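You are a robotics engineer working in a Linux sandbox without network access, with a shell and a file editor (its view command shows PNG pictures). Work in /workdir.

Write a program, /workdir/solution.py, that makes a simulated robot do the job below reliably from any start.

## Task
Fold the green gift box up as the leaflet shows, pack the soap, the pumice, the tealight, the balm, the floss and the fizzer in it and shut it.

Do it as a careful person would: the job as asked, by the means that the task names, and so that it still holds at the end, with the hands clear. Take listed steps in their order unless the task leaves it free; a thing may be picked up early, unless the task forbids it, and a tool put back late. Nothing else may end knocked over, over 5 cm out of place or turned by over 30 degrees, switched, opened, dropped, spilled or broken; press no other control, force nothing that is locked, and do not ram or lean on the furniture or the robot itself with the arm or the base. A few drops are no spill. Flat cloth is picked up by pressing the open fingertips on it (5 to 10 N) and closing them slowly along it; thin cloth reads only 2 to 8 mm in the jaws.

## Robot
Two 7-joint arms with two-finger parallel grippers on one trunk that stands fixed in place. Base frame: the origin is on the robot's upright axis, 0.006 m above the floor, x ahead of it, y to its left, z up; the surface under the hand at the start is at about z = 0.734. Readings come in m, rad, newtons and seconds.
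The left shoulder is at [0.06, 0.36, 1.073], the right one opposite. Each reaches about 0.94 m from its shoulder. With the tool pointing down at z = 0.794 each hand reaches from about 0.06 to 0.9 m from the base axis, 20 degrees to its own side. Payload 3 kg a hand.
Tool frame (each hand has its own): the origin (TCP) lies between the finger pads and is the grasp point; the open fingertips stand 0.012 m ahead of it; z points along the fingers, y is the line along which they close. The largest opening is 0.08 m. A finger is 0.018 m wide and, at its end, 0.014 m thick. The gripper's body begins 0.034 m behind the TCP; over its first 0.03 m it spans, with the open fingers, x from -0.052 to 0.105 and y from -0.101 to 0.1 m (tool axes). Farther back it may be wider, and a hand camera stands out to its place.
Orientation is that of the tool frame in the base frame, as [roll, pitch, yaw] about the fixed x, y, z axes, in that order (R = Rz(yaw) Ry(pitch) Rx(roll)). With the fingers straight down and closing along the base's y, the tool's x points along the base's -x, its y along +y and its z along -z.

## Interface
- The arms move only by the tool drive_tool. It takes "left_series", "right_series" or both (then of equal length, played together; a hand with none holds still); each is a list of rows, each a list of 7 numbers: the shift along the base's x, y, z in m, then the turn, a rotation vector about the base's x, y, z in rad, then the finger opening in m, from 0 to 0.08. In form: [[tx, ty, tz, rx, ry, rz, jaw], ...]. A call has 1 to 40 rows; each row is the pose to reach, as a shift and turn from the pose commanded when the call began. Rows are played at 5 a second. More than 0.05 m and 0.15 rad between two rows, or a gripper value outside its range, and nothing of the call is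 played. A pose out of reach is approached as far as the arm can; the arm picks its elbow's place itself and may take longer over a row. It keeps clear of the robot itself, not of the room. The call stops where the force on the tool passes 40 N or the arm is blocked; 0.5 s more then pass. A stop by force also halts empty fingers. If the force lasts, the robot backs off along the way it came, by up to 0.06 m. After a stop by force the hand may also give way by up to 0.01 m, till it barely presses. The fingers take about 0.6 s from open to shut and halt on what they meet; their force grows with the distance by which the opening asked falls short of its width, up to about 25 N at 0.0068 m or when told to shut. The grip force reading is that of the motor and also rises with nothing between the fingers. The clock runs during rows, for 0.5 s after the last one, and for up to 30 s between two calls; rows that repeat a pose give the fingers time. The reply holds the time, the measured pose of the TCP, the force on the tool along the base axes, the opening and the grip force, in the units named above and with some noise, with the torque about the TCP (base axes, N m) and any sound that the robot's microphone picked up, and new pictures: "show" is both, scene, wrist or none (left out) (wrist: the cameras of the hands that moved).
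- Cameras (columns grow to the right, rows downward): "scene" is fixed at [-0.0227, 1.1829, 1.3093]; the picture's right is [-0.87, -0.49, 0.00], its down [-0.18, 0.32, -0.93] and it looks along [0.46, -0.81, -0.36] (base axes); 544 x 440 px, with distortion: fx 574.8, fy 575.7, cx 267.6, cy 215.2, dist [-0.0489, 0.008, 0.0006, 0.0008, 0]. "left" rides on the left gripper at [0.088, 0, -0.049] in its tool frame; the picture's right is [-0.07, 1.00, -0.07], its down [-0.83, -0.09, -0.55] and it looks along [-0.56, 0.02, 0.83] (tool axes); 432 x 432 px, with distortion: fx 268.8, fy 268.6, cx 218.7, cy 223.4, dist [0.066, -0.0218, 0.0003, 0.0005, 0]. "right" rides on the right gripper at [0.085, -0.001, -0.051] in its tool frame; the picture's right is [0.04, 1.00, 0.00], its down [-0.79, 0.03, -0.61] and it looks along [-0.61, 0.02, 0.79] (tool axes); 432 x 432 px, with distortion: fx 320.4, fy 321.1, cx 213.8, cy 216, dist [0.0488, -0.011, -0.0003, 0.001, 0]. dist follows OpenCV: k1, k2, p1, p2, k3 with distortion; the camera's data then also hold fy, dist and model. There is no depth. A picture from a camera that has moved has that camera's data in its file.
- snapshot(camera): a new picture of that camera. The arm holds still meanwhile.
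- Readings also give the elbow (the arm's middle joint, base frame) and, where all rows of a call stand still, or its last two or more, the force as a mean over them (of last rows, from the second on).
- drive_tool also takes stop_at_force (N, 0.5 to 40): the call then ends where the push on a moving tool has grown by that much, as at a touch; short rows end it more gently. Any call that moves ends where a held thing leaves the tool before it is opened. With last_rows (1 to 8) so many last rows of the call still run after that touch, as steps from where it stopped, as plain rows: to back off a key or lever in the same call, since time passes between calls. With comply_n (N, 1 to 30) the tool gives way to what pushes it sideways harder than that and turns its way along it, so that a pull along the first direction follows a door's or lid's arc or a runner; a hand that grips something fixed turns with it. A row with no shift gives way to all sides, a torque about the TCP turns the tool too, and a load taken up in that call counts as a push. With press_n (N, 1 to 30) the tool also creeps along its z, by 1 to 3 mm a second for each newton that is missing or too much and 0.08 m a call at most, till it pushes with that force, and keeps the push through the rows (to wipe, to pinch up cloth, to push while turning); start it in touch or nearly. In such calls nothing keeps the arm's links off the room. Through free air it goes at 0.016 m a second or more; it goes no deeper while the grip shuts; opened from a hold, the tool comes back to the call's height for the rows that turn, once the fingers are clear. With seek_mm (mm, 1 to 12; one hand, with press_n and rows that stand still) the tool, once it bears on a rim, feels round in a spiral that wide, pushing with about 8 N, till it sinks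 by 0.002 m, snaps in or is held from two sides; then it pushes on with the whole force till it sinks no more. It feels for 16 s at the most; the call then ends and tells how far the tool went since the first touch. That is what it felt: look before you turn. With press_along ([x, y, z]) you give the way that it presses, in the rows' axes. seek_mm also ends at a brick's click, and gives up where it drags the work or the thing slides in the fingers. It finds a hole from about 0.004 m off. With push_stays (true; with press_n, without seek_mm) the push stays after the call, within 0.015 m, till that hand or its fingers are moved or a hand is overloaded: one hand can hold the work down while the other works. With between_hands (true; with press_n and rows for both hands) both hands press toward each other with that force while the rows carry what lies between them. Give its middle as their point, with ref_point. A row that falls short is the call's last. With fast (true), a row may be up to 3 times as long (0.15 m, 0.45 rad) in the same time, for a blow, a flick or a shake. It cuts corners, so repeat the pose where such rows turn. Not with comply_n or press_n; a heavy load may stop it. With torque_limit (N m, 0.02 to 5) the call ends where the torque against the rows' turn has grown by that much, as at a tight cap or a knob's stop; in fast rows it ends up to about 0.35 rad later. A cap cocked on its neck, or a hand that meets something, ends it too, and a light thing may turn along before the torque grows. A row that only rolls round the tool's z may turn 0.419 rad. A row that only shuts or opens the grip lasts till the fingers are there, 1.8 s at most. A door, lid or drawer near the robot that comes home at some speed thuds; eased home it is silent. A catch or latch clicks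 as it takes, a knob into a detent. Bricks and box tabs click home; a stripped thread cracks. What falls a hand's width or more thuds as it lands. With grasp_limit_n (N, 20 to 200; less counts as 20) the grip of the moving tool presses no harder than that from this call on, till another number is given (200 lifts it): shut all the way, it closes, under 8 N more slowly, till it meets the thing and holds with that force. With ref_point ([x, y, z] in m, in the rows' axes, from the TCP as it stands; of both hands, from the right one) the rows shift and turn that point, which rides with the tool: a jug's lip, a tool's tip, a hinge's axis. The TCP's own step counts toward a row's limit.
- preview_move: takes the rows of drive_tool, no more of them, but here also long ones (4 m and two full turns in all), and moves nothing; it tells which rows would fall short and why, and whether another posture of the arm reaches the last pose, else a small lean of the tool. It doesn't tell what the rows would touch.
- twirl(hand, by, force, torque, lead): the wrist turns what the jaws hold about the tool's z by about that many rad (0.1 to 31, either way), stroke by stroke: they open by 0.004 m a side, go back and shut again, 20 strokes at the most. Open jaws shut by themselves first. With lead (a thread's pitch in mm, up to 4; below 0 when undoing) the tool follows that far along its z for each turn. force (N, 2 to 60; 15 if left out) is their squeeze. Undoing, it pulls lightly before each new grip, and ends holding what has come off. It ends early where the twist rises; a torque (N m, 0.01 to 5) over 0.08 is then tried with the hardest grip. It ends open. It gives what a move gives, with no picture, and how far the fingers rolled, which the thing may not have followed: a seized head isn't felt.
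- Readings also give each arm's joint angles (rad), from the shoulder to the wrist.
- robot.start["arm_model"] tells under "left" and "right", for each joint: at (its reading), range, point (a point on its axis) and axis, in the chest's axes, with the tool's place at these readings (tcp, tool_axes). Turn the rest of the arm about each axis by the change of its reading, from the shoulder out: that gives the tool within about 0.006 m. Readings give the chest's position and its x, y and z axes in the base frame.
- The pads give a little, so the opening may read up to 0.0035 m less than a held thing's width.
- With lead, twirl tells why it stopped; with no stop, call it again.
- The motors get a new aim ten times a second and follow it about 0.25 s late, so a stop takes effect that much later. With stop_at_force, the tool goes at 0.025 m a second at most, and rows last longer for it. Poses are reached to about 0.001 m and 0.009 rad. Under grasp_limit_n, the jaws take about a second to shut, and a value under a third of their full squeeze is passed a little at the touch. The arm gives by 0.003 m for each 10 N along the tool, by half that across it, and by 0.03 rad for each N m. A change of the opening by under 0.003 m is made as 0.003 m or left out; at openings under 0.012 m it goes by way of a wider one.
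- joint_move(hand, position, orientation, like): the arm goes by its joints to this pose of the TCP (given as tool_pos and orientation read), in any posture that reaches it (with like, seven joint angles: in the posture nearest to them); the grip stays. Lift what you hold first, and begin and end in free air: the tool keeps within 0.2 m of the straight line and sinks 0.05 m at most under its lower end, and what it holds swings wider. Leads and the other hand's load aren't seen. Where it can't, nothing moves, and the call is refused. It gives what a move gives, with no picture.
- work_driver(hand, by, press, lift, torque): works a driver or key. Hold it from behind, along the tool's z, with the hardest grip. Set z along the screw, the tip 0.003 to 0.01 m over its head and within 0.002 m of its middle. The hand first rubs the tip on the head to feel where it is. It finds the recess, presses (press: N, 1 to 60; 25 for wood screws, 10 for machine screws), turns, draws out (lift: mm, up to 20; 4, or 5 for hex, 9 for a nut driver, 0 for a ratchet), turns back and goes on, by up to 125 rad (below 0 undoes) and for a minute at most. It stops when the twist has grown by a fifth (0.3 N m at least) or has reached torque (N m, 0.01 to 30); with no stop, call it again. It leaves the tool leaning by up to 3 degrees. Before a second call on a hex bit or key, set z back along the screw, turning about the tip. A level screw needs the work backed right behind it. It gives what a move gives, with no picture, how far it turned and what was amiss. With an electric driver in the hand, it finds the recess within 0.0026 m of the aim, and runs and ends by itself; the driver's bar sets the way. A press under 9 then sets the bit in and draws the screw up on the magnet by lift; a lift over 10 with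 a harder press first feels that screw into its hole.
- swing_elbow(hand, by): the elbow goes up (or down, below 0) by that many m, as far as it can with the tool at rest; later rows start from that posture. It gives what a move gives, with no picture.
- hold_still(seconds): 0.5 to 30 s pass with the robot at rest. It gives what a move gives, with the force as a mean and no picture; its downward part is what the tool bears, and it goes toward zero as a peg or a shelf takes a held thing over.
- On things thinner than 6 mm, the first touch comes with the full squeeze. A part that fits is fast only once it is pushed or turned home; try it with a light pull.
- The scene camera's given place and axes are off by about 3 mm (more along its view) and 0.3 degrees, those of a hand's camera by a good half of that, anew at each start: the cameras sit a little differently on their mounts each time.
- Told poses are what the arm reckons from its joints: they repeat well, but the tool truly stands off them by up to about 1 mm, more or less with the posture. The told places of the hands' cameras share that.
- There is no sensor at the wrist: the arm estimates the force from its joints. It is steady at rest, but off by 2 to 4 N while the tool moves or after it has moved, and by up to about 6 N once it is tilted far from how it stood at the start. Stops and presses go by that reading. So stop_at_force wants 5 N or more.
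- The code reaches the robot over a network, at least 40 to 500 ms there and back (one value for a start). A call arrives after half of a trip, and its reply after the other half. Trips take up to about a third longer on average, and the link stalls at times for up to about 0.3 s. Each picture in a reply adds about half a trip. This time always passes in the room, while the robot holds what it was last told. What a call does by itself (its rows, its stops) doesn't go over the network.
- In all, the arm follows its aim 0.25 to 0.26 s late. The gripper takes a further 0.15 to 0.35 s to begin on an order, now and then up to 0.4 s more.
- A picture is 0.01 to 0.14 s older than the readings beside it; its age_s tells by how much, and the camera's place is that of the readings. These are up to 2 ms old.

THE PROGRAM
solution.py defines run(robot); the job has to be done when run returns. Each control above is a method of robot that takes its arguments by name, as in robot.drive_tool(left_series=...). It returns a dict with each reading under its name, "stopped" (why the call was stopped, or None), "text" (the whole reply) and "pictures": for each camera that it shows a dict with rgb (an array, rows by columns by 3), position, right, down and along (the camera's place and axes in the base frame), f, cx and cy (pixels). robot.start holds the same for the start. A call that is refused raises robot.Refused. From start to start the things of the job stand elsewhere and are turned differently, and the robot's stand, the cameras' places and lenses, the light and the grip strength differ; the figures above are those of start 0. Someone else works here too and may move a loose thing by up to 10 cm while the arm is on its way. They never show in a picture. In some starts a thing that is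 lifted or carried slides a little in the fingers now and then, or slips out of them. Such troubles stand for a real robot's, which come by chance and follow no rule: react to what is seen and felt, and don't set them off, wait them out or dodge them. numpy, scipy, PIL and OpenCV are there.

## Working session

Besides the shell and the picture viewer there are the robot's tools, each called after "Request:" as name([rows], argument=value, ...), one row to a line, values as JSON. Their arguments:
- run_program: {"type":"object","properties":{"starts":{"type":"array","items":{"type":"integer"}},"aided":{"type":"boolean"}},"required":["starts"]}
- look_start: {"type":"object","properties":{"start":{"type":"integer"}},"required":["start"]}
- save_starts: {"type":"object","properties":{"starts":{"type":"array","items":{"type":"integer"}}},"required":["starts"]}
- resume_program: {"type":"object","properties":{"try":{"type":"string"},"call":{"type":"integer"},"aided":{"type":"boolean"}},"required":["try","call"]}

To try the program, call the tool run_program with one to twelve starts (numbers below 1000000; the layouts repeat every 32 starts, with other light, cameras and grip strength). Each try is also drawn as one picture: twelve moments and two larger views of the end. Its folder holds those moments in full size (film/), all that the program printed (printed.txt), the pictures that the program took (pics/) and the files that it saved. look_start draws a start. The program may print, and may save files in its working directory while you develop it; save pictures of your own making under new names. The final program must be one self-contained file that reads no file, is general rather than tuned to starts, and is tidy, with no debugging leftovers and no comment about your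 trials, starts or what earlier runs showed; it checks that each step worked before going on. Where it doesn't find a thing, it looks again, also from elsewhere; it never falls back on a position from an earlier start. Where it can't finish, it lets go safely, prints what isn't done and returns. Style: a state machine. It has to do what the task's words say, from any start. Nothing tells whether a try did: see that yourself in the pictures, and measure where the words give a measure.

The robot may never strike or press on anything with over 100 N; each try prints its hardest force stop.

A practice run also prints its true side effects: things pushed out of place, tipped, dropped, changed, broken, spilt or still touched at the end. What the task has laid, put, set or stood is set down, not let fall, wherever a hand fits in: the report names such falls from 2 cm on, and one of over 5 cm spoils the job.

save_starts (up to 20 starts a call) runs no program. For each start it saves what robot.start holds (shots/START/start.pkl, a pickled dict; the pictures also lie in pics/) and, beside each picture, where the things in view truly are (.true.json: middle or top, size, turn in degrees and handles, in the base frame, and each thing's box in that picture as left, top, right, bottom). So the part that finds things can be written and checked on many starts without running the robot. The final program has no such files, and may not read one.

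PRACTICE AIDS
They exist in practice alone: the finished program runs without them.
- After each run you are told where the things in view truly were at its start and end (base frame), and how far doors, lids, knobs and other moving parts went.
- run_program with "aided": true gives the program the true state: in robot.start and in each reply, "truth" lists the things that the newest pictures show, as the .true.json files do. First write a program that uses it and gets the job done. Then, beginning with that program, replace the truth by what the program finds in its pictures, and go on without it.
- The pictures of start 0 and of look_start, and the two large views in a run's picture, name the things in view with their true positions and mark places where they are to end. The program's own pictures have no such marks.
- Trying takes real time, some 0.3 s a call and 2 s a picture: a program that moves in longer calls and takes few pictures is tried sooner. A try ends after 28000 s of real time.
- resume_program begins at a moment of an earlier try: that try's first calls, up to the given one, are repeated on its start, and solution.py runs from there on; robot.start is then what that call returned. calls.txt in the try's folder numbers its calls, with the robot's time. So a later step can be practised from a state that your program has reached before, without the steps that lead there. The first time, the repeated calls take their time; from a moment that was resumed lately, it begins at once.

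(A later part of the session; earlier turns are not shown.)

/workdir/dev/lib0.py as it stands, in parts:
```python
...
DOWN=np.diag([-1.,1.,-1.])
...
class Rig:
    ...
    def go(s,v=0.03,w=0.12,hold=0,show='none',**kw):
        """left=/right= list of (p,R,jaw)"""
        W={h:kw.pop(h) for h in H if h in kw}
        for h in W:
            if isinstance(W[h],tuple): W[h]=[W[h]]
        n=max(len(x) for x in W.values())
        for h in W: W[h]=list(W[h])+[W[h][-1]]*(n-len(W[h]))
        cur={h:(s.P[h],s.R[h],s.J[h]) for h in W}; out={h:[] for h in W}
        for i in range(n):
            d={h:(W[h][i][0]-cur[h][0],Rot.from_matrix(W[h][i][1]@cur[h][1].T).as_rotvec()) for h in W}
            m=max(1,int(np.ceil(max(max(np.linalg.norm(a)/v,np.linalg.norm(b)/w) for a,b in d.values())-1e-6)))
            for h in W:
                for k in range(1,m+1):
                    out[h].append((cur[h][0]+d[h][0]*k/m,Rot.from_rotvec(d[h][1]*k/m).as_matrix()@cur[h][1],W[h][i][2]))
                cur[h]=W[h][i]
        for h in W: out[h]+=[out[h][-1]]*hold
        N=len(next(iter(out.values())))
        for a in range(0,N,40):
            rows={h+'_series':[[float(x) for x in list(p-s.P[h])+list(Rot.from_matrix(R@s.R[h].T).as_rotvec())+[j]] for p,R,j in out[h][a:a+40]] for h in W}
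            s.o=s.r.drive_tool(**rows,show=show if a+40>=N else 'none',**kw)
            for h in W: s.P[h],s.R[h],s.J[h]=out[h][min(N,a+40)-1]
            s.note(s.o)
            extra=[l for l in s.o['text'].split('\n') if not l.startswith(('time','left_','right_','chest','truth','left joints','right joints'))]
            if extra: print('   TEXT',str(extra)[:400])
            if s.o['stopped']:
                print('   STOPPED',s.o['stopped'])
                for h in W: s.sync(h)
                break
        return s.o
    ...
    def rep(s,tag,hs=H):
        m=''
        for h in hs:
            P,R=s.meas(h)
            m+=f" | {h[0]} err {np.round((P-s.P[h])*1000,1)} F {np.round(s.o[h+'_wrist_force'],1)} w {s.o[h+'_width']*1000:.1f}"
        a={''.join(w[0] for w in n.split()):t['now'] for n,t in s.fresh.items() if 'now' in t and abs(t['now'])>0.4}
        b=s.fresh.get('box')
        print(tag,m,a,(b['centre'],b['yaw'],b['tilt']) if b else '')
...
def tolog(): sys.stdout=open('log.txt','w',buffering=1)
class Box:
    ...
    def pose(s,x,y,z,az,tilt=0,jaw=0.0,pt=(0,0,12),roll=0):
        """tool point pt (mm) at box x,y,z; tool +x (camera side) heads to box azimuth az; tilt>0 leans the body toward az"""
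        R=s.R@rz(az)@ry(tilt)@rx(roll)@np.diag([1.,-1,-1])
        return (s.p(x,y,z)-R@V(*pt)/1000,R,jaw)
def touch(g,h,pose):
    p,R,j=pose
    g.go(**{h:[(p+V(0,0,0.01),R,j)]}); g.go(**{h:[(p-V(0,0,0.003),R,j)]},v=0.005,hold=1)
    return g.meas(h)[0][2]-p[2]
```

View /tmp/m.png

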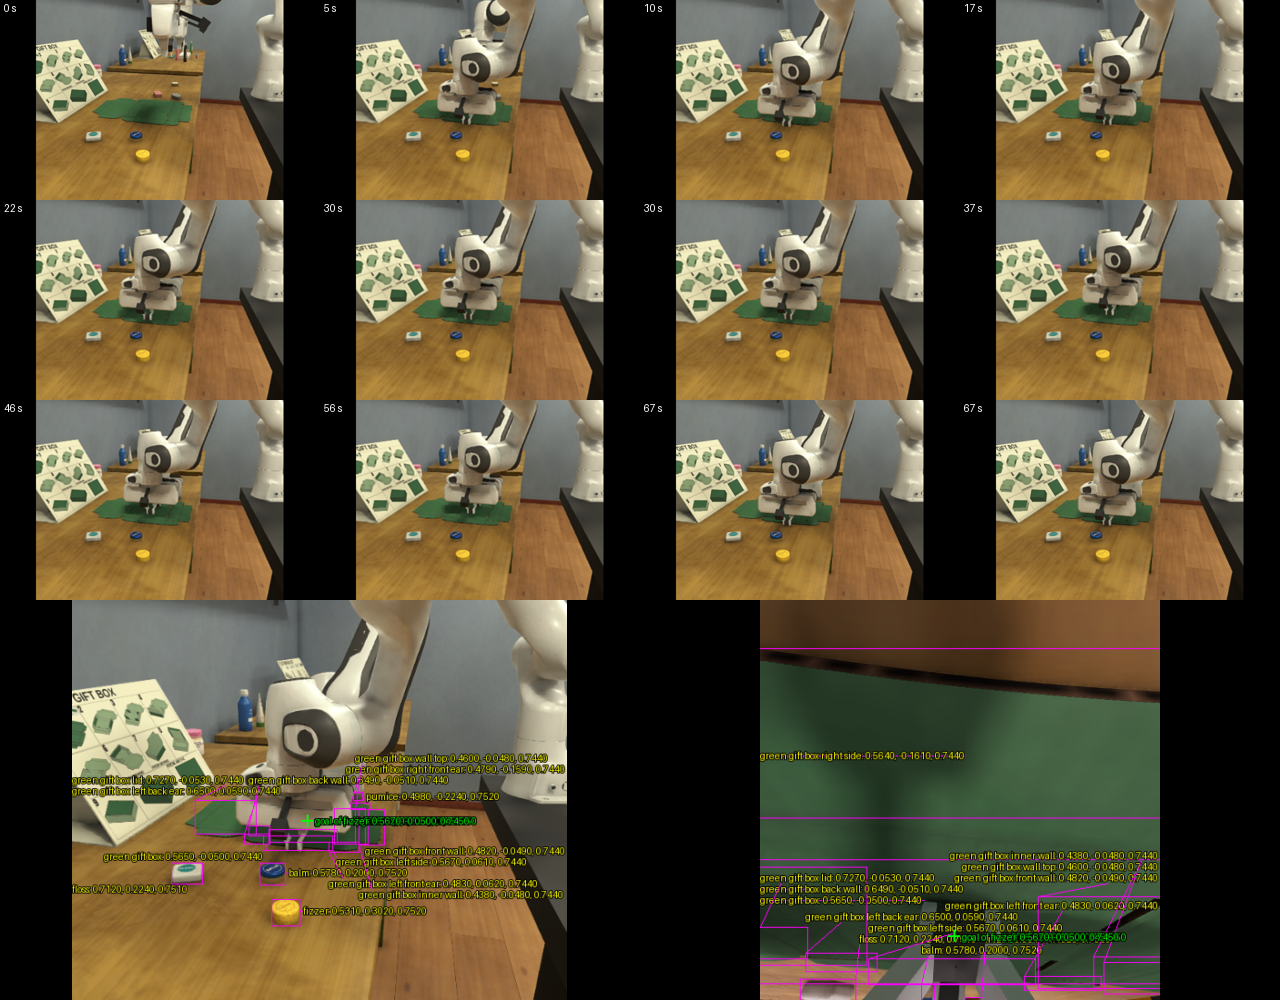

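```bash
cd /workdir; cat > dev/vis0.py <<'E'
import numpy as np, cv2, json
def load(f):
    p=json.load(open(f[:-4]+'.json')); p={k:(np.array(v) if isinstance(v,list) else v) for k,v in p.items()}
    p['rgb']=cv2.imread(f)[:,:,::-1].copy(); return p
def proj(p,X):
    d=X-p['position']; z=d@p['along']; x=d@p['right']/z; y=d@p['down']/z
    k1,k2,p1,p2,k3=p['dist']; r=x*x+y*y; g=1+k1*r+k2*r*r+k3*r**3
    return np.stack([p['cx']+p['f']*(x*g+2*p1*x*y+p2*(r+2*x*x)),p['cy']+p['fy']*(y*g+p1*(r+2*y*y)+2*p2*x*y)],-1)
E
cat > /tmp/a.py <<'E'
import sys; sys.path.insert(0,'/workdir/dev')
from vis0 import *; from lib0 import *
B=Box([0.6053,0.0948],-108.9,0.7335)
S=3.2
xs=np.arange(-140*S,140*S)/S; ys=np.arange(260*S,-160*S,-1)/S
X,Y=np.meshgrid(xs,ys); W=B.c+np.stack([X,Y,X*0+3],-1)@B.R.T/1000
out=[]
for n in ['002','004','005']:
    p=load(f'runs/003_start0/pics/{n}_right.png'); uv=proj(p,W).astype(np.float32)
    out.append(cv2.remap(p['rgb'],uv[...,0],uv[...,1],cv2.INTER_CUBIC))
b=np.where((Y>50)[...,None],out[2],out[1]); out=[out[0],b]
for im in out:
    im[:]=np.clip(im*1.4,0,255)
    for x in range(-140,141,10):
        for y in range(-160,261,10):
            cv2.circle(im,(int((x+140)*S),int((260-y)*S)),2 if x%50==0 and y%50==0 else 0,(255,255,255),-1)
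cv2.imwrite('/tmp/m.png',np.hstack(out)[:,:,::-1])
E
python3 /tmp/a.py
```

```text
(no output)
```

View /tmp/m.png

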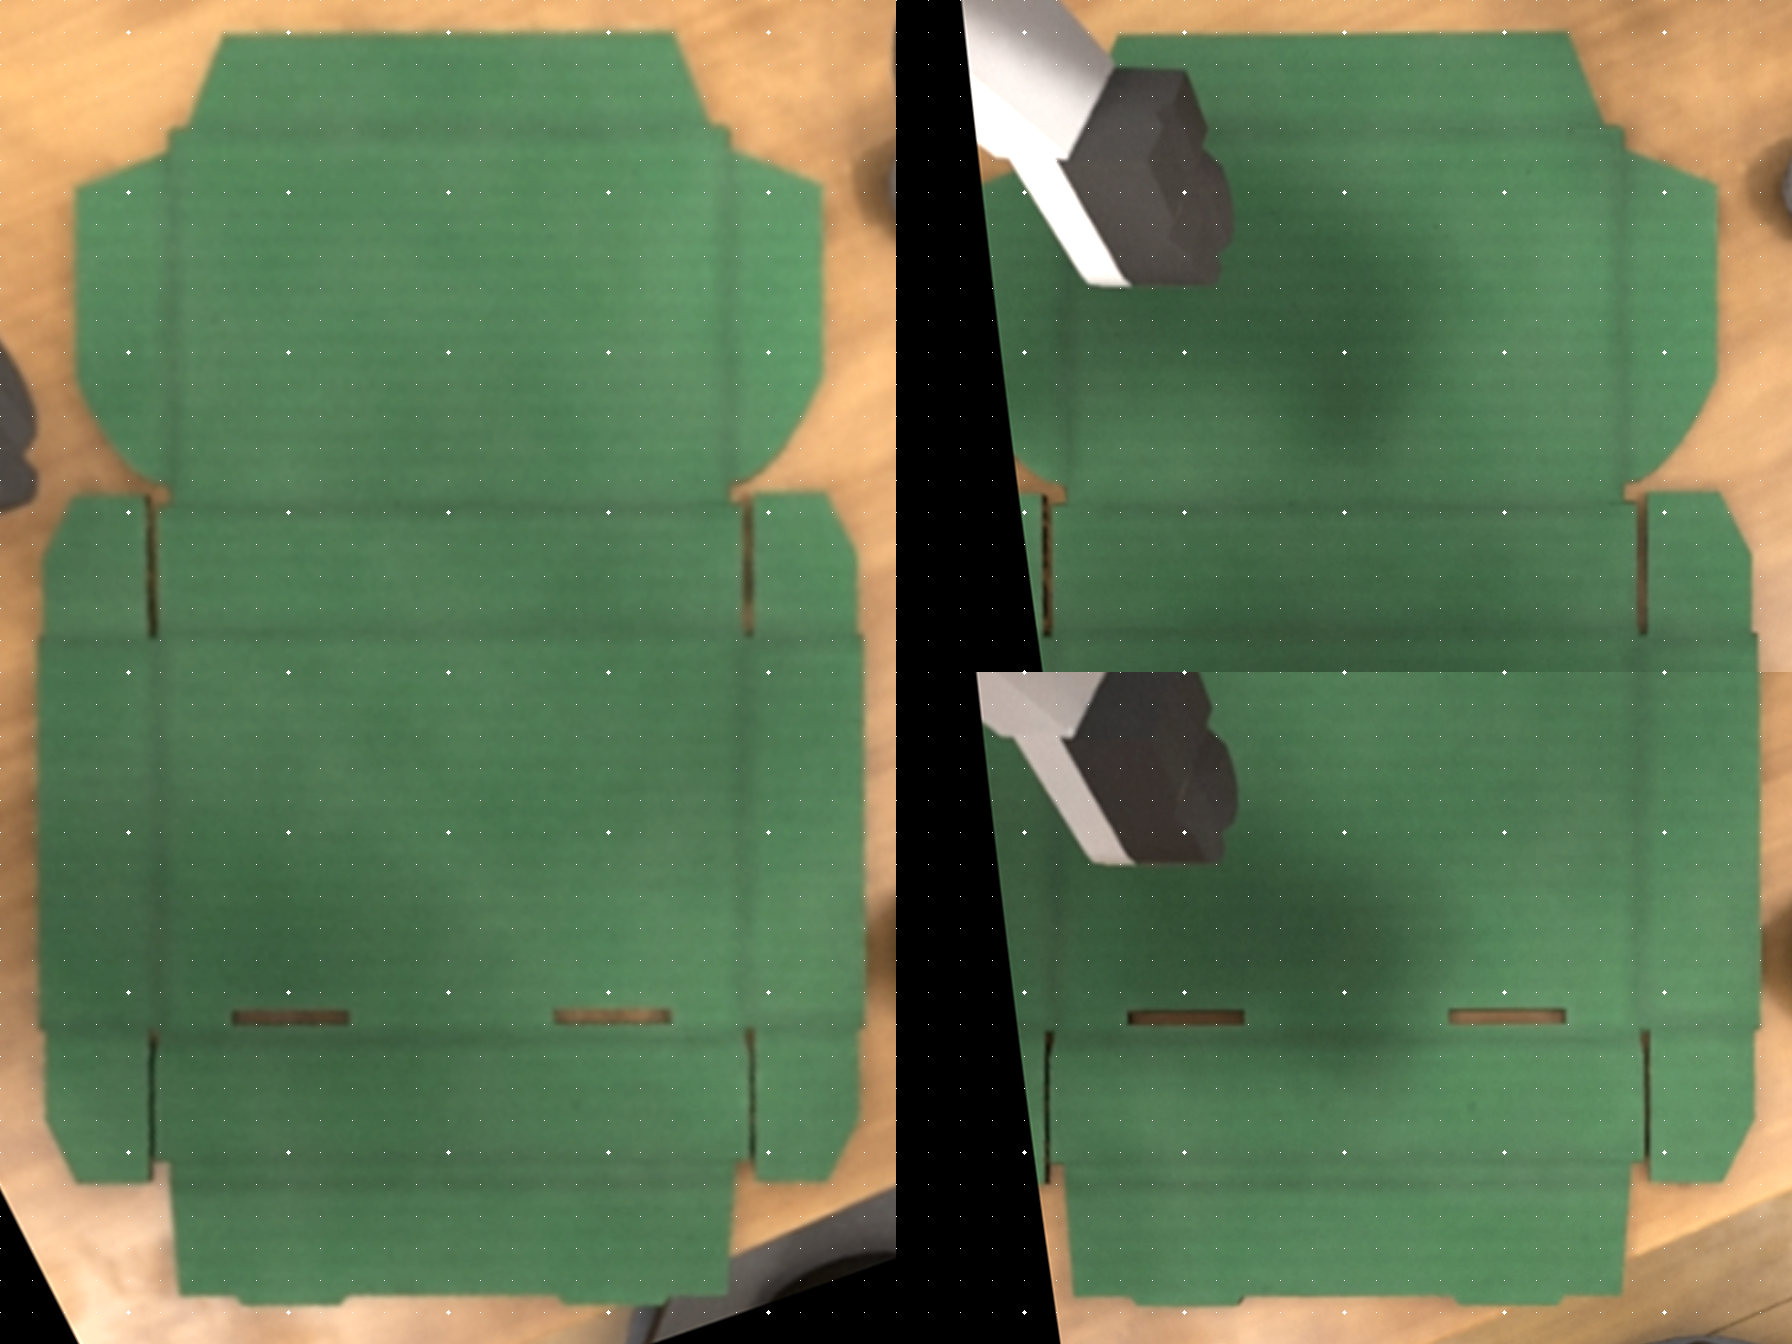

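```bash
cd /workdir; cat > solution.py <<'E'
import sys; sys.path.insert(0,'/workdir/dev')
from lib0 import *
def run(robot):
    tolog()
    g=Rig(robot); t=g.T['box']; B=Box(t['centre'],t['yaw'],t['foot_top_z'][0])
    g.go(left=B.pose(-150,0,150,180),right=B.pose(100,0,150,0,0))
    zl=touch(g,'left',B.pose(-150,0,0,180))*1000; print('zl',zl)
    g.go(left=B.pose(-150,0,zl+0.6,180))
    zr=touch(g,'right',B.pose(80,0,3,0,0))*1000; print('zr',zr)
    g.go(right=B.pose(80,0,3+zr-5,0,0))
    def L(d,h): return B.pose(-91.5-d,0,zl+h,180,pt=(-8.7,0,12))
    for d in (38,37,36,35):
        g.go(left=L(d,0.4),v=0.004,hold=2); g.rep(f'd{d}')
    for a in (5,10,20,30,45):
        g.go(left=L(35*np.cos(np.radians(a)),0.4+35*np.sin(np.radians(a))),v=0.003,hold=1,show='wrist'); g.rep(f'a{a}',['left'])
    g.go(left=L(45,20),v=0.005,hold=1,show='wrist'); g.rep('rel',['left'])
    g.go(left=L(45,3),v=0.005)
    for d,h in ((20,15),(2,25),(-10,25),(-20,22)):
        g.go(left=[L(36,4),L(d,h)],v=0.003,hold=1,show='wrist'); g.rep(f'push {d}',['left'])
        g.go(left=[L(45,h),L(45,3)],v=0.005,hold=1,show='wrist'); g.rep('rel',['left'])
    g.go(left=[L(45,3)],v=0.005,hold=30,show='both'); g.rep('wait')
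E
```

```text
(no output)
```

Request:
run_program(starts=[2], aided=true)

```text
start 2: the program ran to its end; ended at 67 s after 27 calls; force stops 0; side effects: gift is still touched; picture: runs/006_start2/film.png
truly, at the start (base frame, m): green gift box middle [0.565, -0.05, 0.744], turned -91.0 degrees; soap middle [0.594, -0.245, 0.751], turned -68.0 degrees; green gift box inside top [0.567, -0.05, 0.745], turned -91.0 degrees; pumice middle [0.498, -0.224, 0.752], turned -56.0 degrees; tealight middle [0.531, -0.448, 0.751], turned 33.0 degrees; balm middle [0.578, 0.2, 0.752], turned -120.0 degrees; floss middle [0.712, 0.224, 0.751], turned -158.0 degrees; fizzer middle [0.531, 0.302, 0.752], turned -125.0 degrees; green gift box right front ear middle [0.479, -0.159, 0.744], turned to 0.0 degrees (shut 90.0, open 0.0); green gift box right side middle [0.563, -0.161, 0.744], turned to 0.0 degrees (shut 90.0, open 0.0); green gift box front wall middle [0.482, -0.049, 0.744], turned to -0.0 degrees (shut 90.0, open 0.0); green gift box wall top middle [0.459, -0.048, 0.744], turned to -0.0 degrees (shut 90.0, open 0.0); green gift box inner wall middle [0.437, -0.048, 0.744], turned to 0.0 degrees (shut 90.0, open 0.0); green gift box right back ear middle [0.645, -0.162, 0.744], turned to 0.0 degrees (shut 90.0, open 0.0); green gift box left front ear middle [0.482, 0.062, 0.744], turned to 0.0 degrees (shut 90.0, open 0.0); green gift box left side middle [0.567, 0.061, 0.744], turned to 0.0 degrees (shut 90.0, open 0.0)
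truly, at the end (base frame, m): green gift box middle [0.566, -0.049, 0.744], turned -91.0 degrees; soap middle [0.594, -0.245, 0.751], turned -68.0 degrees; pumice middle [0.498, -0.224, 0.752], turned -56.0 degrees; balm middle [0.578, 0.2, 0.752], turned -120.0 degrees; floss middle [0.712, 0.224, 0.751], turned -158.0 degrees; fizzer middle [0.531, 0.302, 0.752], turned -125.0 degrees; green gift box right side middle [0.564, -0.16, 0.744], turned to 0.3 degrees (shut 90.0, open 0.0); green gift box left side middle [0.567, 0.061, 0.744], turned to 1.3 degrees (shut 90.0, open 0.0); green gift box right back ear middle [0.647, -0.161, 0.744], turned to 0.0 degrees (shut 90.0, open 0.0); green gift box left back ear middle [0.65, 0.06, 0.744], turned to 0.0 degrees (shut 90.0, open 0.0); green gift box right front ear middle [0.48, -0.159, 0.744], turned to 0.0 degrees (shut 90.0, open 0.0); green gift box left front ear middle [0.483, 0.062, 0.744], turned to -0.0 degrees (shut 90.0, open 0.0); green gift box front wall middle [0.483, -0.048, 0.744], turned to 0.0 degrees (shut 90.0, open 0.0); green gift box back wall middle [0.649, -0.051, 0.744], turned to 0.0 degrees (shut 90.0, open 0.0); green gift box wall top middle [0.46, -0.048, 0.744], turned to -0.0 degrees (shut 90.0, open 0.0); green gift box inner wall middle [0.438, -0.048, 0.744], turned to -0.0 degrees (shut 90.0, open 0.0)
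truly, parts that move: green gift box right front ear turns from 90 (shut) to 0 (open) degrees: 0 at the start, 0 to 0 on the way, 0 at the end; green gift box right side turns from 90 (shut) to 0 (open) degrees: 0 at the start, 0 to 0.3 on the way, 0.3 at the end; green gift box front wall turns from 90 (shut) to 0 (open) degrees: -0 at the start, -0 to -0 on the way, 0 at the end; green gift box wall top turns from 90 (shut) to 0 (open) degrees: -0 at the start, -0 to -0 on the way, -0 at the end; green gift box inner wall turns from 90 (shut) to 0 (open) degrees: 0 at the start, 0 to 0 on the way, -0 at the end; green gift box right back ear turns from 90 (shut) to 0 (open) degrees: 0 at the start, 0 to 0 on the way, 0 at the end; green gift box left front ear turns from 90 (shut) to 0 (open) degrees: 0 at the start, 0 to 0 on the way, -0 at the end; green gift box left side turns from 90 (shut) to 0 (open) degrees: 0 at the start, 0 to 2.6 on the way, 1.3 at the end
```

```bash
cd /workdir/runs; d=$(ls -d */ | tail -1); echo $d; cat $d/log.txt; cp $d/film.png /tmp/m.png
```

```text
006_start2/
zl 0.19999999999997797
zr 0.39999999999995595
d38  | l err [-0.3  0.2 -0.2] F [ 0.5  0.4 -0.1] w 0.0 | r err [ 0.1 -0.   5. ] F [-1.6 -2.6 12.4] w 0.0 {} ([0.565, -0.05, 0.744], -91.0, 0)
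d37  | l err [-0.3  0.2  0. ] F [-0.3  1.   0.2] w 0.0 | r err [ 0.2 -0.   5. ] F [-1.5 -2.5 12.4] w 0.0 {} ([0.565, -0.05, 0.744], -91.0, 0)
d36  | l err [-0.3  1.1  0. ] F [-0.4  3.4  0.1] w 0.0 | r err [ 0.2 -0.   5. ] F [-1.6 -2.7 12.4] w 0.0 {} ([0.565, -0.05, 0.744], -91.0, 0)
d35  | l err [-0.1  2.   0. ] F [-0.9  5.5  0.7] w 0.0 | r err [ 0.3 -0.   5. ] F [-1.2 -2.9 12.1] w 0.0 {} ([0.565, -0.05, 0.744], -91.0, 0)
a5  | l err [ 0.3  1.9 -0.5] F [-0.3  3.2 -1.8] w 0.0 {'ls': 2.6} ([0.565, -0.05, 0.744], -91.0, 0)
a10  | l err [ 0.2  0.1 -0.4] F [-0.4  0.2 -2.5] w 0.0 {'ls': 1.3} ([0.565, -0.05, 0.744], -91.0, 0)
a20  | l err [-0.1 -0.1  0.2] F [ 0.6  0.3 -2.9] w 0.0 {'ls': 1.3} ([0.565, -0.05, 0.744], -91.0, 0)
a30  | l err [ 0.   0.4 -0.1] F [-0.4  0.  -1. ] w 0.0 {'ls': 1.3} ([0.565, -0.05, 0.744], -91.0, 0)
a45  | l err [-0.1 -0.1 -0. ] F [ 0.2  0.9 -1. ] w 0.0 {'ls': 1.3} ([0.565, -0.05, 0.744], -91.0, 0)
rel  | l err [ 0.4 -0.1  0.3] F [ 0.5 -0.1 -0.3] w 0.0 {'ls': 1.3} ([0.565, -0.05, 0.744], -91.0, 0)
push 20  | l err [0.2 0.2 0.3] F [-1.1  1.5 -0.5] w 0.0 {'ls': 1.3} ([0.565, -0.05, 0.744], -91.0, 0)
rel  | l err [ 0.3 -0.1  0.2] F [ 0.6 -0.7  0.6] w 0.0 {'ls': 1.3} ([0.566, -0.05, 0.744], -91.0, 0)
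push 2  | l err [ 0.1 -0.4  0.3] F [-2.  -0.2 -2.4] w 0.0 {'ls': 1.3} ([0.566, -0.05, 0.744], -91.0, 0)
rel  | l err [-0.5 -0.2  0.2] F [ 0.5 -0.1 -0.7] w 0.0 {'ls': 1.3} ([0.566, -0.05, 0.744], -91.0, 0)
push -10  | l err [-0.3 -0.3  0.6] F [ 1.6 -0.5 -2.7] w 0.0 {'ls': 1.3} ([0.566, -0.05, 0.744], -91.0, 0)
rel  | l err [-0.2 -0.3  0.5] F [-0.2  0.3  0.2] w 0.0 {'ls': 1.3} ([0.566, -0.05, 0.744], -91.0, 0)
push -20  | l err [ 0.   0.1 -0.1] F [-1.5  0.6  0.2] w 0.0 {'ls': 1.3} ([0.566, -0.05, 0.744], -91.0, 0)
rel  | l err [ 0.4 -0.4  0.3] F [-1.  -0.5 -0.4] w 0.0 {'ls': 1.3} ([0.566, -0.05, 0.744], -91.0, 0)
wait  | l err [ 0.4 -0.3  0.4] F [-1.  -0.5 -0.5] w 0.0 | r err [0.8 0.3 4.8] F [ 1.1 -1.2 11.2] w 0.0 {'ls': 1.3} ([0.566, -0.049, 0.744], -91.0, 0)
```

```bash
cd /workdir; cat > solution.py <<'E'
import sys; sys.path.insert(0,'/workdir/dev')
from lib0 import *
def run(robot):
    tolog()
    g=Rig(robot); t=g.T['box']; B=Box(t['centre'],t['yaw'],t['foot_top_z'][0])
    g.go(left=B.pose(-150,0,150,180),right=B.pose(100,0,150,0,0))
    zl=touch(g,'left',B.pose(-150,0,0,180))*1000; print('zl',zl)
    g.go(left=B.pose(-150,0,zl+0.6,180))
    zr=touch(g,'right',B.pose(80,0,3,0,0))*1000; print('zr',zr)
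    g.go(right=B.pose(80,0,3+zr-9,0,0))
    def L(d,h,t=0): return B.pose(-91.5-d,0,zl+h,180,t,pt=(-8.7,0,12))
    for r,v in ((35,0.008),(33.5,0.004),(32,0.004),(30,0.004)):
        g.go(left=[L(45,5),L(42,0.4),L(r,0.4)],v=0.004,hold=1); g.rep(f'd{r}')
        g.go(left=[L(r*np.cos(np.radians(a)),0.4+r*np.sin(np.radians(a))) for a in (12,24,36)],v=v,hold=1,show='wrist'); g.rep(f'a',['left'])
        g.go(left=L(45,20),v=0.005,hold=1,show='wrist'); g.rep('rel',['left'])
        if g.T['left side']['now']>8: break
    g.go(left=L(45,3),v=0.005)
    for d,h in ((20,10),(2,25),(-10,25),(-20,22)):
        g.go(left=[L(34,2),L(d,h)],v=0.003,hold=1,show='wrist'); g.rep(f'push {d}',['left'])
        g.go(left=[L(45,h),L(45,3)],v=0.005,hold=1,show='wrist'); g.rep('rel',['left'])
    g.go(left=[L(45,3)],v=0.005,hold=30,show='both'); g.rep('wait')
E
```

```text
(no output)
```

Request:
run_program(starts=[2], aided=true)

```text
start 2: the program ran to its end; ended at 77 s after 29 calls; force stops 0; side effects: gift is still touched; picture: runs/007_start2/film.png
truly, at the start (base frame, m): green gift box middle [0.565, -0.05, 0.744], turned -91.0 degrees; soap middle [0.594, -0.245, 0.751], turned -68.0 degrees; green gift box inside top [0.567, -0.05, 0.745], turned -91.0 degrees; pumice middle [0.498, -0.224, 0.752], turned -56.0 degrees; tealight middle [0.531, -0.448, 0.751], turned 33.0 degrees; balm middle [0.578, 0.2, 0.752], turned -120.0 degrees; floss middle [0.712, 0.224, 0.751], turned -158.0 degrees; fizzer middle [0.531, 0.302, 0.752], turned -125.0 degrees; green gift box right front ear middle [0.479, -0.159, 0.744], turned to 0.0 degrees (shut 90.0, open 0.0); green gift box right side middle [0.563, -0.161, 0.744], turned to 0.0 degrees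 (shut 90.0, open 0.0); green gift box front wall middle [0.482, -0.049, 0.744], turned to -0.0 degrees (shut 90.0, open 0.0); green gift box wall top middle [0.459, -0.048, 0.744], turned to -0.0 degrees (shut 90.0, open 0.0); green gift box inner wall middle [0.437, -0.048, 0.744], turned to 0.0 degrees (shut 90.0, open 0.0); green gift box right back ear middle [0.645, -0.162, 0.744], turned to 0.0 degrees (shut 90.0, open 0.0); green gift box left front ear middle [0.482, 0.062, 0.744], turned to 0.0 degrees (shut 90.0, open 0.0); green gift box left side middle [0.567, 0.061, 0.744], turned to 0.0 degrees (shut 90.0, open 0.0)
truly, at the end (base frame, m): green gift box middle [0.567, -0.051, 0.744], turned -90.0 degrees; soap middle [0.594, -0.245, 0.751], turned -68.0 degrees; pumice middle [0.498, -0.224, 0.752], turned -56.0 degrees; balm middle [0.578, 0.2, 0.752], turned -120.0 degrees; floss middle [0.712, 0.224, 0.751], turned -158.0 degrees; fizzer middle [0.531, 0.302, 0.752], turned -125.0 degrees; green gift box right side middle [0.566, -0.162, 0.744], turned to 0.2 degrees (shut 90.0, open 0.0); green gift box left side middle [0.568, 0.059, 0.744], turned to 0.0 degrees (shut 90.0, open 0.0); green gift box right back ear middle [0.649, -0.162, 0.744], turned to 0.0 degrees (shut 90.0, open 0.0); green gift box right front ear middle [0.482, -0.161, 0.744], turned to 0.0 degrees (shut 90.0, open 0.0); green gift box left back ear middle [0.65, 0.058, 0.744], turned to 0.0 degrees (shut 90.0, open 0.0); green gift box left front ear middle [0.484, 0.06, 0.744], turned to 0.0 degrees (shut 90.0, open 0.0); green gift box front wall middle [0.484, -0.051, 0.744], turned to 0.0 degrees (shut 90.0, open 0.0); green gift box back wall middle [0.65, -0.052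, 0.744], turned to 0.0 degrees (shut 90.0, open 0.0); green gift box wall top middle [0.461, -0.05, 0.744], turned to -0.0 degrees (shut 90.0, open 0.0); green gift box inner wall middle [0.439, -0.05, 0.744], turned to -0.0 degrees (shut 90.0, open 0.0)
truly, parts that move: green gift box right front ear turns from 90 (shut) to 0 (open) degrees: 0 at the start, 0 to 0 on the way, 0 at the end; green gift box right side turns from 90 (shut) to 0 (open) degrees: 0 at the start, 0 to 0.2 on the way, 0.2 at the end; green gift box front wall turns from 90 (shut) to 0 (open) degrees: -0 at the start, -0 to -0 on the way, 0 at the end; green gift box wall top turns from 90 (shut) to 0 (open) degrees: -0 at the start, -0 to -0 on the way, -0 at the end; green gift box inner wall turns from 90 (shut) to 0 (open) degrees: 0 at the start, 0 to 0 on the way, -0 at the end; green gift box right back ear turns from 90 (shut) to 0 (open) degrees: 0 at the start, 0 to 0 on the way, 0 at the end; green gift box left front ear turns from 90 (shut) to 0 (open) degrees: 0 at the start, 0 to 0 on the way, 0 at the end; green gift box left side turns from 90 (shut) to 0 (open) degrees: 0 at the start, 0 to 1 on the way, 0 at the end
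```

```bash
cd /workdir/runs; d=$(ls -d */ | tail -1); echo $d; cat $d/log.txt; cp $d/film.png /tmp/m.png
```

```text
007_start2/
zl 0.39999999999995595
zr 0.19999999999997797
d35  | l err [-0.1  2.1  0.8] F [-1.1  5.7 -0.1] w 0.0 | r err [-0.   0.2  8.9] F [-5.8 -4.8 21.1] w 0.0 {} ([0.565, -0.05, 0.744], -91.0, 0)
a  | l err [-0.4  0.   0.6] F [-0.3 -0.1 -0.4] w 0.0 {'ls': 1.0} ([0.565, -0.05, 0.744], -91.0, 0)
rel  | l err [-0.  -0.2  0.4] F [-1.  -0.7 -1.3] w 0.0 {'ls': 1.0} ([0.565, -0.05, 0.744], -91.0, 0)
d33.5  | l err [-0.   3.8 -0.4] F [ 0.   7.9 -1.8] w 0.0 | r err [0.5 0.6 8.9] F [-4.5 -4.1 20.8] w 0.0 {} ([0.566, -0.05, 0.744], -91.0, 0)
a  | l err [-0.   0.   0.6] F [ 0.   1.3 -1.7] w 0.0 {'ls': 0.9} ([0.566, -0.05, 0.744], -91.0, 0)
rel  | l err [-0.1  0.3  0.5] F [-1.2 -0.7  0.1] w 0.0 {'ls': 0.9} ([0.566, -0.05, 0.744], -91.0, 0)
d32  | l err [ 0.4  5.1 -0.1] F [ 0.5 10.1  1.6] w 0.0 | r err [0.9 0.6 8.9] F [-3.3 -4.3 20.1] w 0.0 {} ([0.566, -0.05, 0.744], -91.0, 0)
a  | l err [-0.1  0.3  0.8] F [-0.6  0.1 -1.6] w 0.0 {'ls': 0.9} ([0.566, -0.05, 0.744], -91.0, 0)
rel  | l err [-0.4  0.2  0.5] F [-0.2 -0.9 -0.9] w 0.0 {'ls': 0.9} ([0.566, -0.05, 0.744], -91.0, 0)
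d30  | l err [ 0.3  6.4 -0.2] F [ 0.5 12.8 -1.5] w 0.0 | r err [ 1.5 -0.2  9. ] F [-3.1 -6.4 20.7] w 0.0 {} ([0.567, -0.05, 0.744], -91.0, 0)
a  | l err [-0.6 -0.2  0.3] F [-0.9 -0.9 -0.9] w 0.0 {'ls': 0.5} ([0.566, -0.051, 0.744], -91.0, 0)
rel  | l err [-0.1 -0.1  0.5] F [-0.9 -1.7  0.3] w 0.0 {'ls': 0.5} ([0.567, -0.051, 0.744], -91.0, 0)
push 20  | l err [-0.2 -0.4 -0.2] F [-0.4  0.9  0.3] w 0.0 {'ls': 1.0} ([0.567, -0.051, 0.744], -91.0, 0)
rel  | l err [-0.4 -0.4  0.4] F [-0.6  1.6 -0.7] w 0.0 {'ls': 1.0} ([0.567, -0.051, 0.744], -91.0, 0)
push 2  | l err [-0.3 -0.3  0.6] F [-1.7  1.2 -1.1] w 0.0 {'ls': 0.9} ([0.567, -0.052, 0.744], -91.0, 0)
rel  | l err [-0.3 -0.3  0.5] F [-0.7 -0.9  0.2] w 0.0 {'ls': 0.9} ([0.567, -0.052, 0.744], -91.0, 0)
push -10  | l err [-0.5  0.1 -0.4] F [ 0.4  1.  -0.3] w 0.0 {'ls': 0.5} ([0.567, -0.051, 0.744], -91.0, 0)
rel  | l err [0.1 0.3 0. ] F [-1.3  0.3  0.4] w 0.0 {'ls': 0.5} ([0.567, -0.051, 0.744], -91.0, 0)
push -20  | l err [ 0.3 -0.1  0.6] F [ 0.4 -0.7 -1.9] w 0.0 {} ([0.567, -0.052, 0.744], -91.0, 0)
rel  | l err [-0.2  0.1  0.6] F [-0.6 -0.3  0.7] w 0.0 {} ([0.567, -0.052, 0.744], -90.0, 0)
wait  | l err [-0.1  0.2  0.6] F [-0.4 -0.2  0.8] w 0.0 | r err [ 2.6 -0.7  9. ] F [-0.9 -7.  20. ] w 0.0 {} ([0.567, -0.051, 0.744], -90.0, 0)
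```

```bash
cd /workdir; cat > solution.py <<'E'
import sys; sys.path.insert(0,'/workdir/dev')
from lib0 import *
def run(robot):
    tolog()
    g=Rig(robot); t=g.T['box']; B=Box(t['centre'],t['yaw'],t['foot_top_z'][0])
    g.go(left=B.pose(-150,0,150,180),right=B.pose(100,0,150,0,0))
    zl=touch(g,'left',B.pose(-150,0,0,180))*1000; print('zl',zl)
    g.go(left=B.pose(-150,0,zl+0.6,180))
    zr=touch(g,'right',B.pose(80,0,3,0,0))*1000; print('zr',zr)
    g.go(right=B.pose(80,0,3+zr-9,0,0))
    def L(d,h,t=0): return B.pose(-91.5-d,0,zl+h,180,t,pt=(-8.7,0,12))
    for r,t in ((33,0),(33,-6),(33,4)):
        h0=0.2+max(0,17.4*np.sin(np.radians(t)))
        g.go(left=[L(45,5,t),L(42,h0,t),L(r,h0,t)],v=0.004,hold=1); g.rep(f'd{r} t{t}')
        for h in (1,2,3,4,6,8,11,14,18,22):
            g.go(left=L(np.sqrt(r*r-h*h),h0+h,t),v=0.002,show='wrist'); g.rep(f'h{h}',['left'])
            if h>3 and g.T['left side']['now']<2: break
        g.go(left=L(45,20),v=0.005,hold=1,show='wrist'); g.rep('rel',['left'])
        if g.T['left side']['now']>8: break
    # rubber pad of the outer finger
    def L(d,h,t=0): return B.pose(-91.5-d,0,zl+h,-90,0,jaw=0.08,pt=(0,40,12),roll=t)
    g.go(left=B.pose(-150,0,60,180),right=B.pose(80,0,3+zr-9,0,0))
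    g.go(left=L(42,60,-4))
    print(L(42,0,-4))
    r=33;t=-4
    g.go(left=[L(42,5,t),L(42,.2,t),L(r,.2,t)],v=0.004,hold=1); g.rep(f'pad d{r} t{t}')
    for h in (1,2,3,4,6,8,11,14,18,22):
        g.go(left=L(np.sqrt(r*r-h*h),.2+h,t),v=0.002,show='wrist'); g.rep(f'h{h}',['left'])
        if h>3 and g.T['left side']['now']<2: break
    g.go(left=L(45,20,t),v=0.005,hold=1,show='wrist'); g.rep('rel',['left'])
E
```

```text
(no output)
```

Request:
run_program(starts=[2], aided=true)

```text
start 2: the program ran to its end; ended at 54 s after 38 calls; force stops 1, the hardest at 43 N; side effects: gift is still touched; picture: runs/008_start2/film.png
truly, at the start (base frame, m): green gift box middle [0.565, -0.05, 0.744], turned -91.0 degrees; soap middle [0.594, -0.245, 0.751], turned -68.0 degrees; green gift box inside top [0.567, -0.05, 0.745], turned -91.0 degrees; pumice middle [0.498, -0.224, 0.752], turned -56.0 degrees; tealight middle [0.531, -0.448, 0.751], turned 33.0 degrees; balm middle [0.578, 0.2, 0.752], turned -120.0 degrees; floss middle [0.712, 0.224, 0.751], turned -158.0 degrees; fizzer middle [0.531, 0.302, 0.752], turned -125.0 degrees; green gift box right front ear middle [0.479, -0.159, 0.744], turned to 0.0 degrees (shut 90.0, open 0.0); green gift box right side middle [0.563, -0.161, 0.744], turned to 0.0 degrees (shut 90.0, open 0.0); green gift box front wall middle [0.482, -0.049, 0.744], turned to -0.0 degrees (shut 90.0, open 0.0); green gift box wall top middle [0.459, -0.048, 0.744], turned to -0.0 degrees (shut 90.0, open 0.0); green gift box inner wall middle [0.437, -0.048, 0.744], turned to 0.0 degrees (shut 90.0, open 0.0); green gift box right back ear middle [0.645, -0.162, 0.744], turned to 0.0 degrees (shut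 90.0, open 0.0); green gift box left front ear middle [0.482, 0.062, 0.744], turned to 0.0 degrees (shut 90.0, open 0.0); green gift box left side middle [0.567, 0.061, 0.744], turned to 0.0 degrees (shut 90.0, open 0.0)
truly, at the end (base frame, m): green gift box middle [0.569, -0.061, 0.744], turned -90.0 degrees; soap middle [0.594, -0.245, 0.751], turned -68.0 degrees; pumice middle [0.498, -0.224, 0.752], turned -56.0 degrees; balm middle [0.578, 0.2, 0.752], turned -120.0 degrees; floss middle [0.712, 0.224, 0.751], turned -158.0 degrees; fizzer middle [0.531, 0.302, 0.752], turned -125.0 degrees; green gift box left side middle [0.569, 0.05, 0.744], turned to 0.0 degrees (shut 90.0, open 0.0); green gift box right side middle [0.568, -0.172, 0.744], turned to 1.1 degrees (shut 90.0, open 0.0); green gift box left front ear middle [0.485, 0.05, 0.744], turned to 0.0 degrees (shut 90.0, open 0.0); green gift box left back ear middle [0.652, 0.049, 0.744], turned to 0.0 degrees (shut 90.0, open 0.0); green gift box right front ear middle [0.484, -0.171, 0.744], turned to 0.0 degrees (shut 90.0, open 0.0); green gift box front wall middle [0.485, -0.061, 0.744], turned to 0.0 degrees (shut 90.0, open 0.0); green gift box back wall middle [0.652, -0.061, 0.744], turned to -0.0 degrees (shut 90.0, open 0.0); green gift box wall top middle [0.463, -0.06, 0.744], turned to -0.0 degrees (shut 90.0, open 0.0); green gift box inner wall middle [0.441, -0.06, 0.744], turned to -0.0 degrees (shut 90.0, open 0.0); green gift box left lid wing middle [0.733, 0.039, 0.744], turned to 0.0 degrees (shut 90.0, open 0.0)
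truly, parts that move: green gift box right front ear turns from 90 (shut) to 0 (open) degrees: 0 at the start, 0 to 0 on the way, 0 at the end; green gift box right side turns from 90 (shut) to 0 (open) degrees: 0 at the start, 0 to 1.1 on the way, 1.1 at the end; green gift box front wall turns from 90 (shut) to 0 (open) degrees: -0 at the start, -0 to -0 on the way, 0 at the end; green gift box wall top turns from 90 (shut) to 0 (open) degrees: -0 at the start, -0 to -0 on the way, -0 at the end; green gift box inner wall turns from 90 (shut) to 0 (open) degrees: 0 at the start, 0 to 0 on the way, -0 at the end; green gift box right back ear turns from 90 (shut) to 0 (open) degrees: 0 at the start, 0 to 0 on the way, 0 at the end; green gift box left front ear turns from 90 (shut) to 0 (open) degrees: 0 at the start, 0 to 0 on the way, 0 at the end; green gift box left side turns from 90 (shut) to 0 (open) degrees: 0 at the start, 0 to 9.1 on the way, 0 at the end
```

```bash
cd /workdir/runs; d=$(ls -d */ | tail -1); echo $d; cat $d/log.txt; cp $d/film.png /tmp/m.png
```

```text
008_start2/
zl 0.39999999999995595
zr 0.19999999999997797
d33 t0  | l err [0.1 4.  0.6] F [-1.3  9.6  1. ] w 0.0 | r err [-0.   0.2  8.9] F [-5.5 -4.7 21.1] w 0.0 {} ([0.565, -0.05, 0.744], -91.0, 0)
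h1  | l err [ 0.1  4.  -0.4] F [-0.8  9.4 -1. ] w 0.0 {} ([0.565, -0.05, 0.744], -91.0, 0)
h2  | l err [ 0.3  4.1 -0.6] F [-0.2  8.8 -2.3] w 0.0 {'ls': 1.1} ([0.565, -0.05, 0.744], -91.0, 0)
h3  | l err [ 0.3  4.1 -1.1] F [-0.1  8.6 -2.5] w 0.0 {'ls': 1.8} ([0.565, -0.05, 0.744], -91.0, 0)
h4  | l err [ 0.4  4.  -0.7] F [ 0.5  9.3 -3.2] w 0.0 {'ls': 3.8} ([0.565, -0.05, 0.744], -91.0, 0)
h6  | l err [-0.2 -0.  -0.1] F [-0.9  0.1 -2.7] w 0.0 {'ls': 1.0} ([0.566, -0.05, 0.744], -91.0, 0)
rel  | l err [-0.6 -0.5  0.4] F [-1.1  0.5 -3.5] w 0.0 {'ls': 1.0} ([0.566, -0.05, 0.744], -91.0, 0)
d33 t-6  | l err [-0.1  4.2 -0. ] F [-1.4  9.4 -0.3] w 0.0 | r err [0.8 0.1 8.9] F [-4.1 -4.6 20.4] w 0.0 {} ([0.566, -0.05, 0.744], -91.0, 0)
h1  | l err [-0.   4.1 -0.7] F [-1.   9.6 -0.9] w 0.0 {'ls': 0.6} ([0.566, -0.05, 0.744], -91.0, 0)
h2  | l err [ 0.2  4.3 -0.3] F [-1.   9.4 -2.1] w 0.0 {'ls': 2.6} ([0.566, -0.05, 0.744], -91.0, 0)
h3  | l err [ 0.2  4.4 -1.1] F [-0.9  9.4 -2.2] w 0.0 {'ls': 2.8} ([0.566, -0.05, 0.744], -91.0, 0)
h4  | l err [ 0.2  4.2 -1.1] F [-0.3  8.4 -2.8] w 0.0 {'ls': 4.6} ([0.566, -0.05, 0.744], -91.0, 0)
h6  | l err [ 0.2  4.5 -1.3] F [ 0.4  7.4 -2.3] w 0.0 {'ls': 6.2} ([0.566, -0.05, 0.744], -91.0, 0)
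h8  | l err [ 0.3  4.6 -1.5] F [ 1.5  8.7 -1.9] w 0.0 {'ls': 7.5, 'rs': 0.5} ([0.566, -0.05, 0.744], -91.0, 0)
h11  | l err [ 0.4  5.2 -1.4] F [ 1.3  8.9 -1.7] w 0.0 {'ls': 9.1, 'rs': 1.0} ([0.566, -0.05, 0.745], -91.0, 1)
   TEXT ['stops so far: 1, the hardest at 43 N', 'stopped in row 2 (right hand): the force on the tool passed its limit at 43 N (the readings are from after the stop); the commanded pose is now the measured one']
   STOPPED stopped in row 2 (right hand): the force on the tool passed its limit at 43 N (the readings are from after the stop); the commanded pose is now the measured one
h14  | l err [0. 0. 0.] F [-1.5 -0.9  0.8] w 0.0 {'rs': 1.1} ([0.565, -0.05, 0.744], -91.0, 0)
   TEXT ['stops so far: 1, the hardest at 43 N']
rel  | l err [0.4 0.9 0.9] F [ 0.7 -0.8 -0.5] w 0.0 {'rs': 1.1} ([0.566, -0.05, 0.744], -91.0, 0)
   TEXT ['stops so far: 1, the hardest at 43 N']
d33 t4  | l err [0.2 0.4 0.7] F [-2.1  1.4 -1.7] w 0.0 | r err [ 1.1 -0.4  9. ] F [-0.5 -1.5  0.6] w 0.0 {'rs': 1.1} ([0.566, -0.054, 0.744], -91.0, 0)
   TEXT ['stops so far: 1, the hardest at 43 N']
h1  | l err [ 0.2 -0.1  0.7] F [-2.3  0.3 -1.5] w 0.0 {'rs': 1.1} ([0.566, -0.054, 0.744], -91.0, 0)
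   TEXT ['stops so far: 1, the hardest at 43 N']
h2  | l err [-0.2  0.2  0.7] F [-2.1  0.6 -1.9] w 0.0 {'rs': 1.1} ([0.566, -0.054, 0.744], -91.0, 0)
   TEXT ['stops so far: 1, the hardest at 43 N']
h3  | l err [-0.2  0.4  0.6] F [-1.   0.6 -1.9] w 0.0 {'rs': 1.1} ([0.566, -0.054, 0.744], -91.0, 0)
   TEXT ['stops so far: 1, the hardest at 43 N']
h4  | l err [-0.1  0.4  0.8] F [-0.4  0.6 -1.7] w 0.0 {'rs': 1.1} ([0.566, -0.054, 0.744], -91.0, 0)
   TEXT ['stops so far: 1, the hardest at 43 N']
rel  | l err [-0.   0.5  0.9] F [-0.4  0.1 -0.3] w 0.0 {'rs': 1.1} ([0.567, -0.054, 0.744], -91.0, 0)
   TEXT ['stops so far: 1, the hardest at 43 N']
   TEXT ['stops so far: 1, the hardest at 43 N']
(array([0.5666, 0.0427, 0.7516]), array([[-0.9998,  0.0174,  0.0012],
       [ 0.0175,  0.9974,  0.0697],
       [ 0.    ,  0.0698, -0.9976]]), 0.08)
   TEXT ['stops so far: 1, the hardest at 43 N']
pad d33 t-4  | l err [2.5 1.5 6.9] F [-0.9  5.4 10.3] w 79.2 | r err [ 0.9 -0.3  9. ] F [-1.5 -2.2  0.7] w 0.0 {'rs': 1.1} ([0.569, -0.061, 0.744], -90.0, 0)
   TEXT ['stops so far: 1, the hardest at 43 N']
h1  | l err [2.5 1.5 5.9] F [-0.9  5.3 10.2] w 79.4 {'rs': 1.1} ([0.569, -0.061, 0.744], -90.0, 0)
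   TEXT ['stops so far: 1, the hardest at 43 N']
h2  | l err [2.1 1.  5.1] F [0.1 3.2 8.1] w 79.7 {'rs': 1.1} ([0.569, -0.061, 0.744], -90.0, 0)
   TEXT ['stops so far: 1, the hardest at 43 N']
h3  | l err [2.2 1.1 4.3] F [-0.6  3.6  6.4] w 79.7 {'rs': 1.1} ([0.569, -0.061, 0.744], -90.0, 0)
   TEXT ['stops so far: 1, the hardest at 43 N']
h4  | l err [1.9 1.1 3.3] F [0.  2.9 4.3] w 79.7 {'rs': 1.1} ([0.569, -0.061, 0.744], -90.0, 0)
   TEXT ['stops so far: 1, the hardest at 43 N']
rel  | l err [0.4 0.1 0.8] F [ 0.5  0.6 -0.3] w 79.9 {'rs': 1.1} ([0.569, -0.061, 0.744], -90.0, 0)
```

```bash
cd /workdir; sed -i "s/'left joints','right joints'/'left joints','right joints','stops so far','stopped'/" dev/lib0.py; cat > solution.py <<'E'
import sys; sys.path.insert(0,'/workdir/dev')
from lib0 import *
def run(robot):
    tolog()
    g=Rig(robot); t=g.T['box']; B=Box(t['centre'],t['yaw'],t['foot_top_z'][0])
    g.go(left=B.pose(-150,0,150,180),right=B.pose(100,0,150,0,0))
    zl=touch(g,'left',B.pose(-150,0,0,180))*1000; print('zl',zl)
    g.go(left=B.pose(-150,0,zl+0.6,180))
    def Hd(x,z): return B.pose(x,0,z,0,12,pt=(8.7,0,12),jaw=0.06)
    zr=touch(g,'right',Hd(10,3))*1000; print('zr',zr)
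    g.go(right=Hd(10,3+zr-7))
    def L(d,h,t=0): return B.pose(-91.5-d,0,zl+h,180,t,pt=(-8.7,0,12))
    r,t=33.5,-6
    h0=0.2
    g.go(left=[L(45,5,t),L(42,h0,t),L(r,h0,t)],v=0.004,hold=1); g.rep(f'd{r} t{t}')
    for a in (8,16,24,32,40,50,60):
        g.go(left=L(r*np.cos(np.radians(a)),h0+r*np.sin(np.radians(a)),t),v=0.002,hold=2,show='wrist'); g.rep(f'a{a}')
    g.go(left=L(45,20),v=0.005,hold=1,show='wrist'); g.rep('rel',['left'])
    g.go(right=[Hd(10,8),Hd(40,8),Hd(40,3+zr-7)],left=L(45,3),v=0.005)
    for d,h in ((15,20),(2,25),(-10,25),(-20,22),(-28,16)):
        g.go(left=[L(34,2),L(20,h/2),L(d,h)] if d>0 else [L(34,2),L(2,25),L(d,h)],v=0.003,hold=2,show='wrist'); g.rep(f'push {d}')
        g.go(left=[L(2,30),L(45,h),L(45,3)],v=0.005,hold=2,show='wrist'); g.rep('rel')
    g.go(left=[L(45,3)],v=0.005,hold=30,show='both'); g.rep('wait')
E
python3 - <<'E'
import pickle,sys
sys.path.insert(0,'/workdir/dev')
from lib0 import *
A=[]
for s in range(32):
    o=pickle.load(open(f'shots/{s}/start.pkl','rb'))
    for h in H:
        p=o['pictures'][h]; P=np.array(o[h+'_tool_pos']); R=Rot.from_euler('xyz',o[h+'_orientation']).as_matrix()
        A.append(np.r_[R.T@(p['position']-P),R.T@p['along'],p['f'],P*[1,1 if h=='left' else -1,1],np.degrees(Rot.from_matrix(R@DOWN.T).as_rotvec())])
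A=np.array(A); print(A.min(0));print(A.max(0))
E
```

```text
[  0.0812  -0.0052  -0.0553  -0.632   -0.0659   0.7741 257.       0.4096   0.0327   0.9646  -0.0913  -0.1146  -0.4923]
[  0.0936   0.0062  -0.0491  -0.4879   0.0646   0.8719 332.       0.6464   0.73     1.0809   0.2631   0.1146   0.0913]
```

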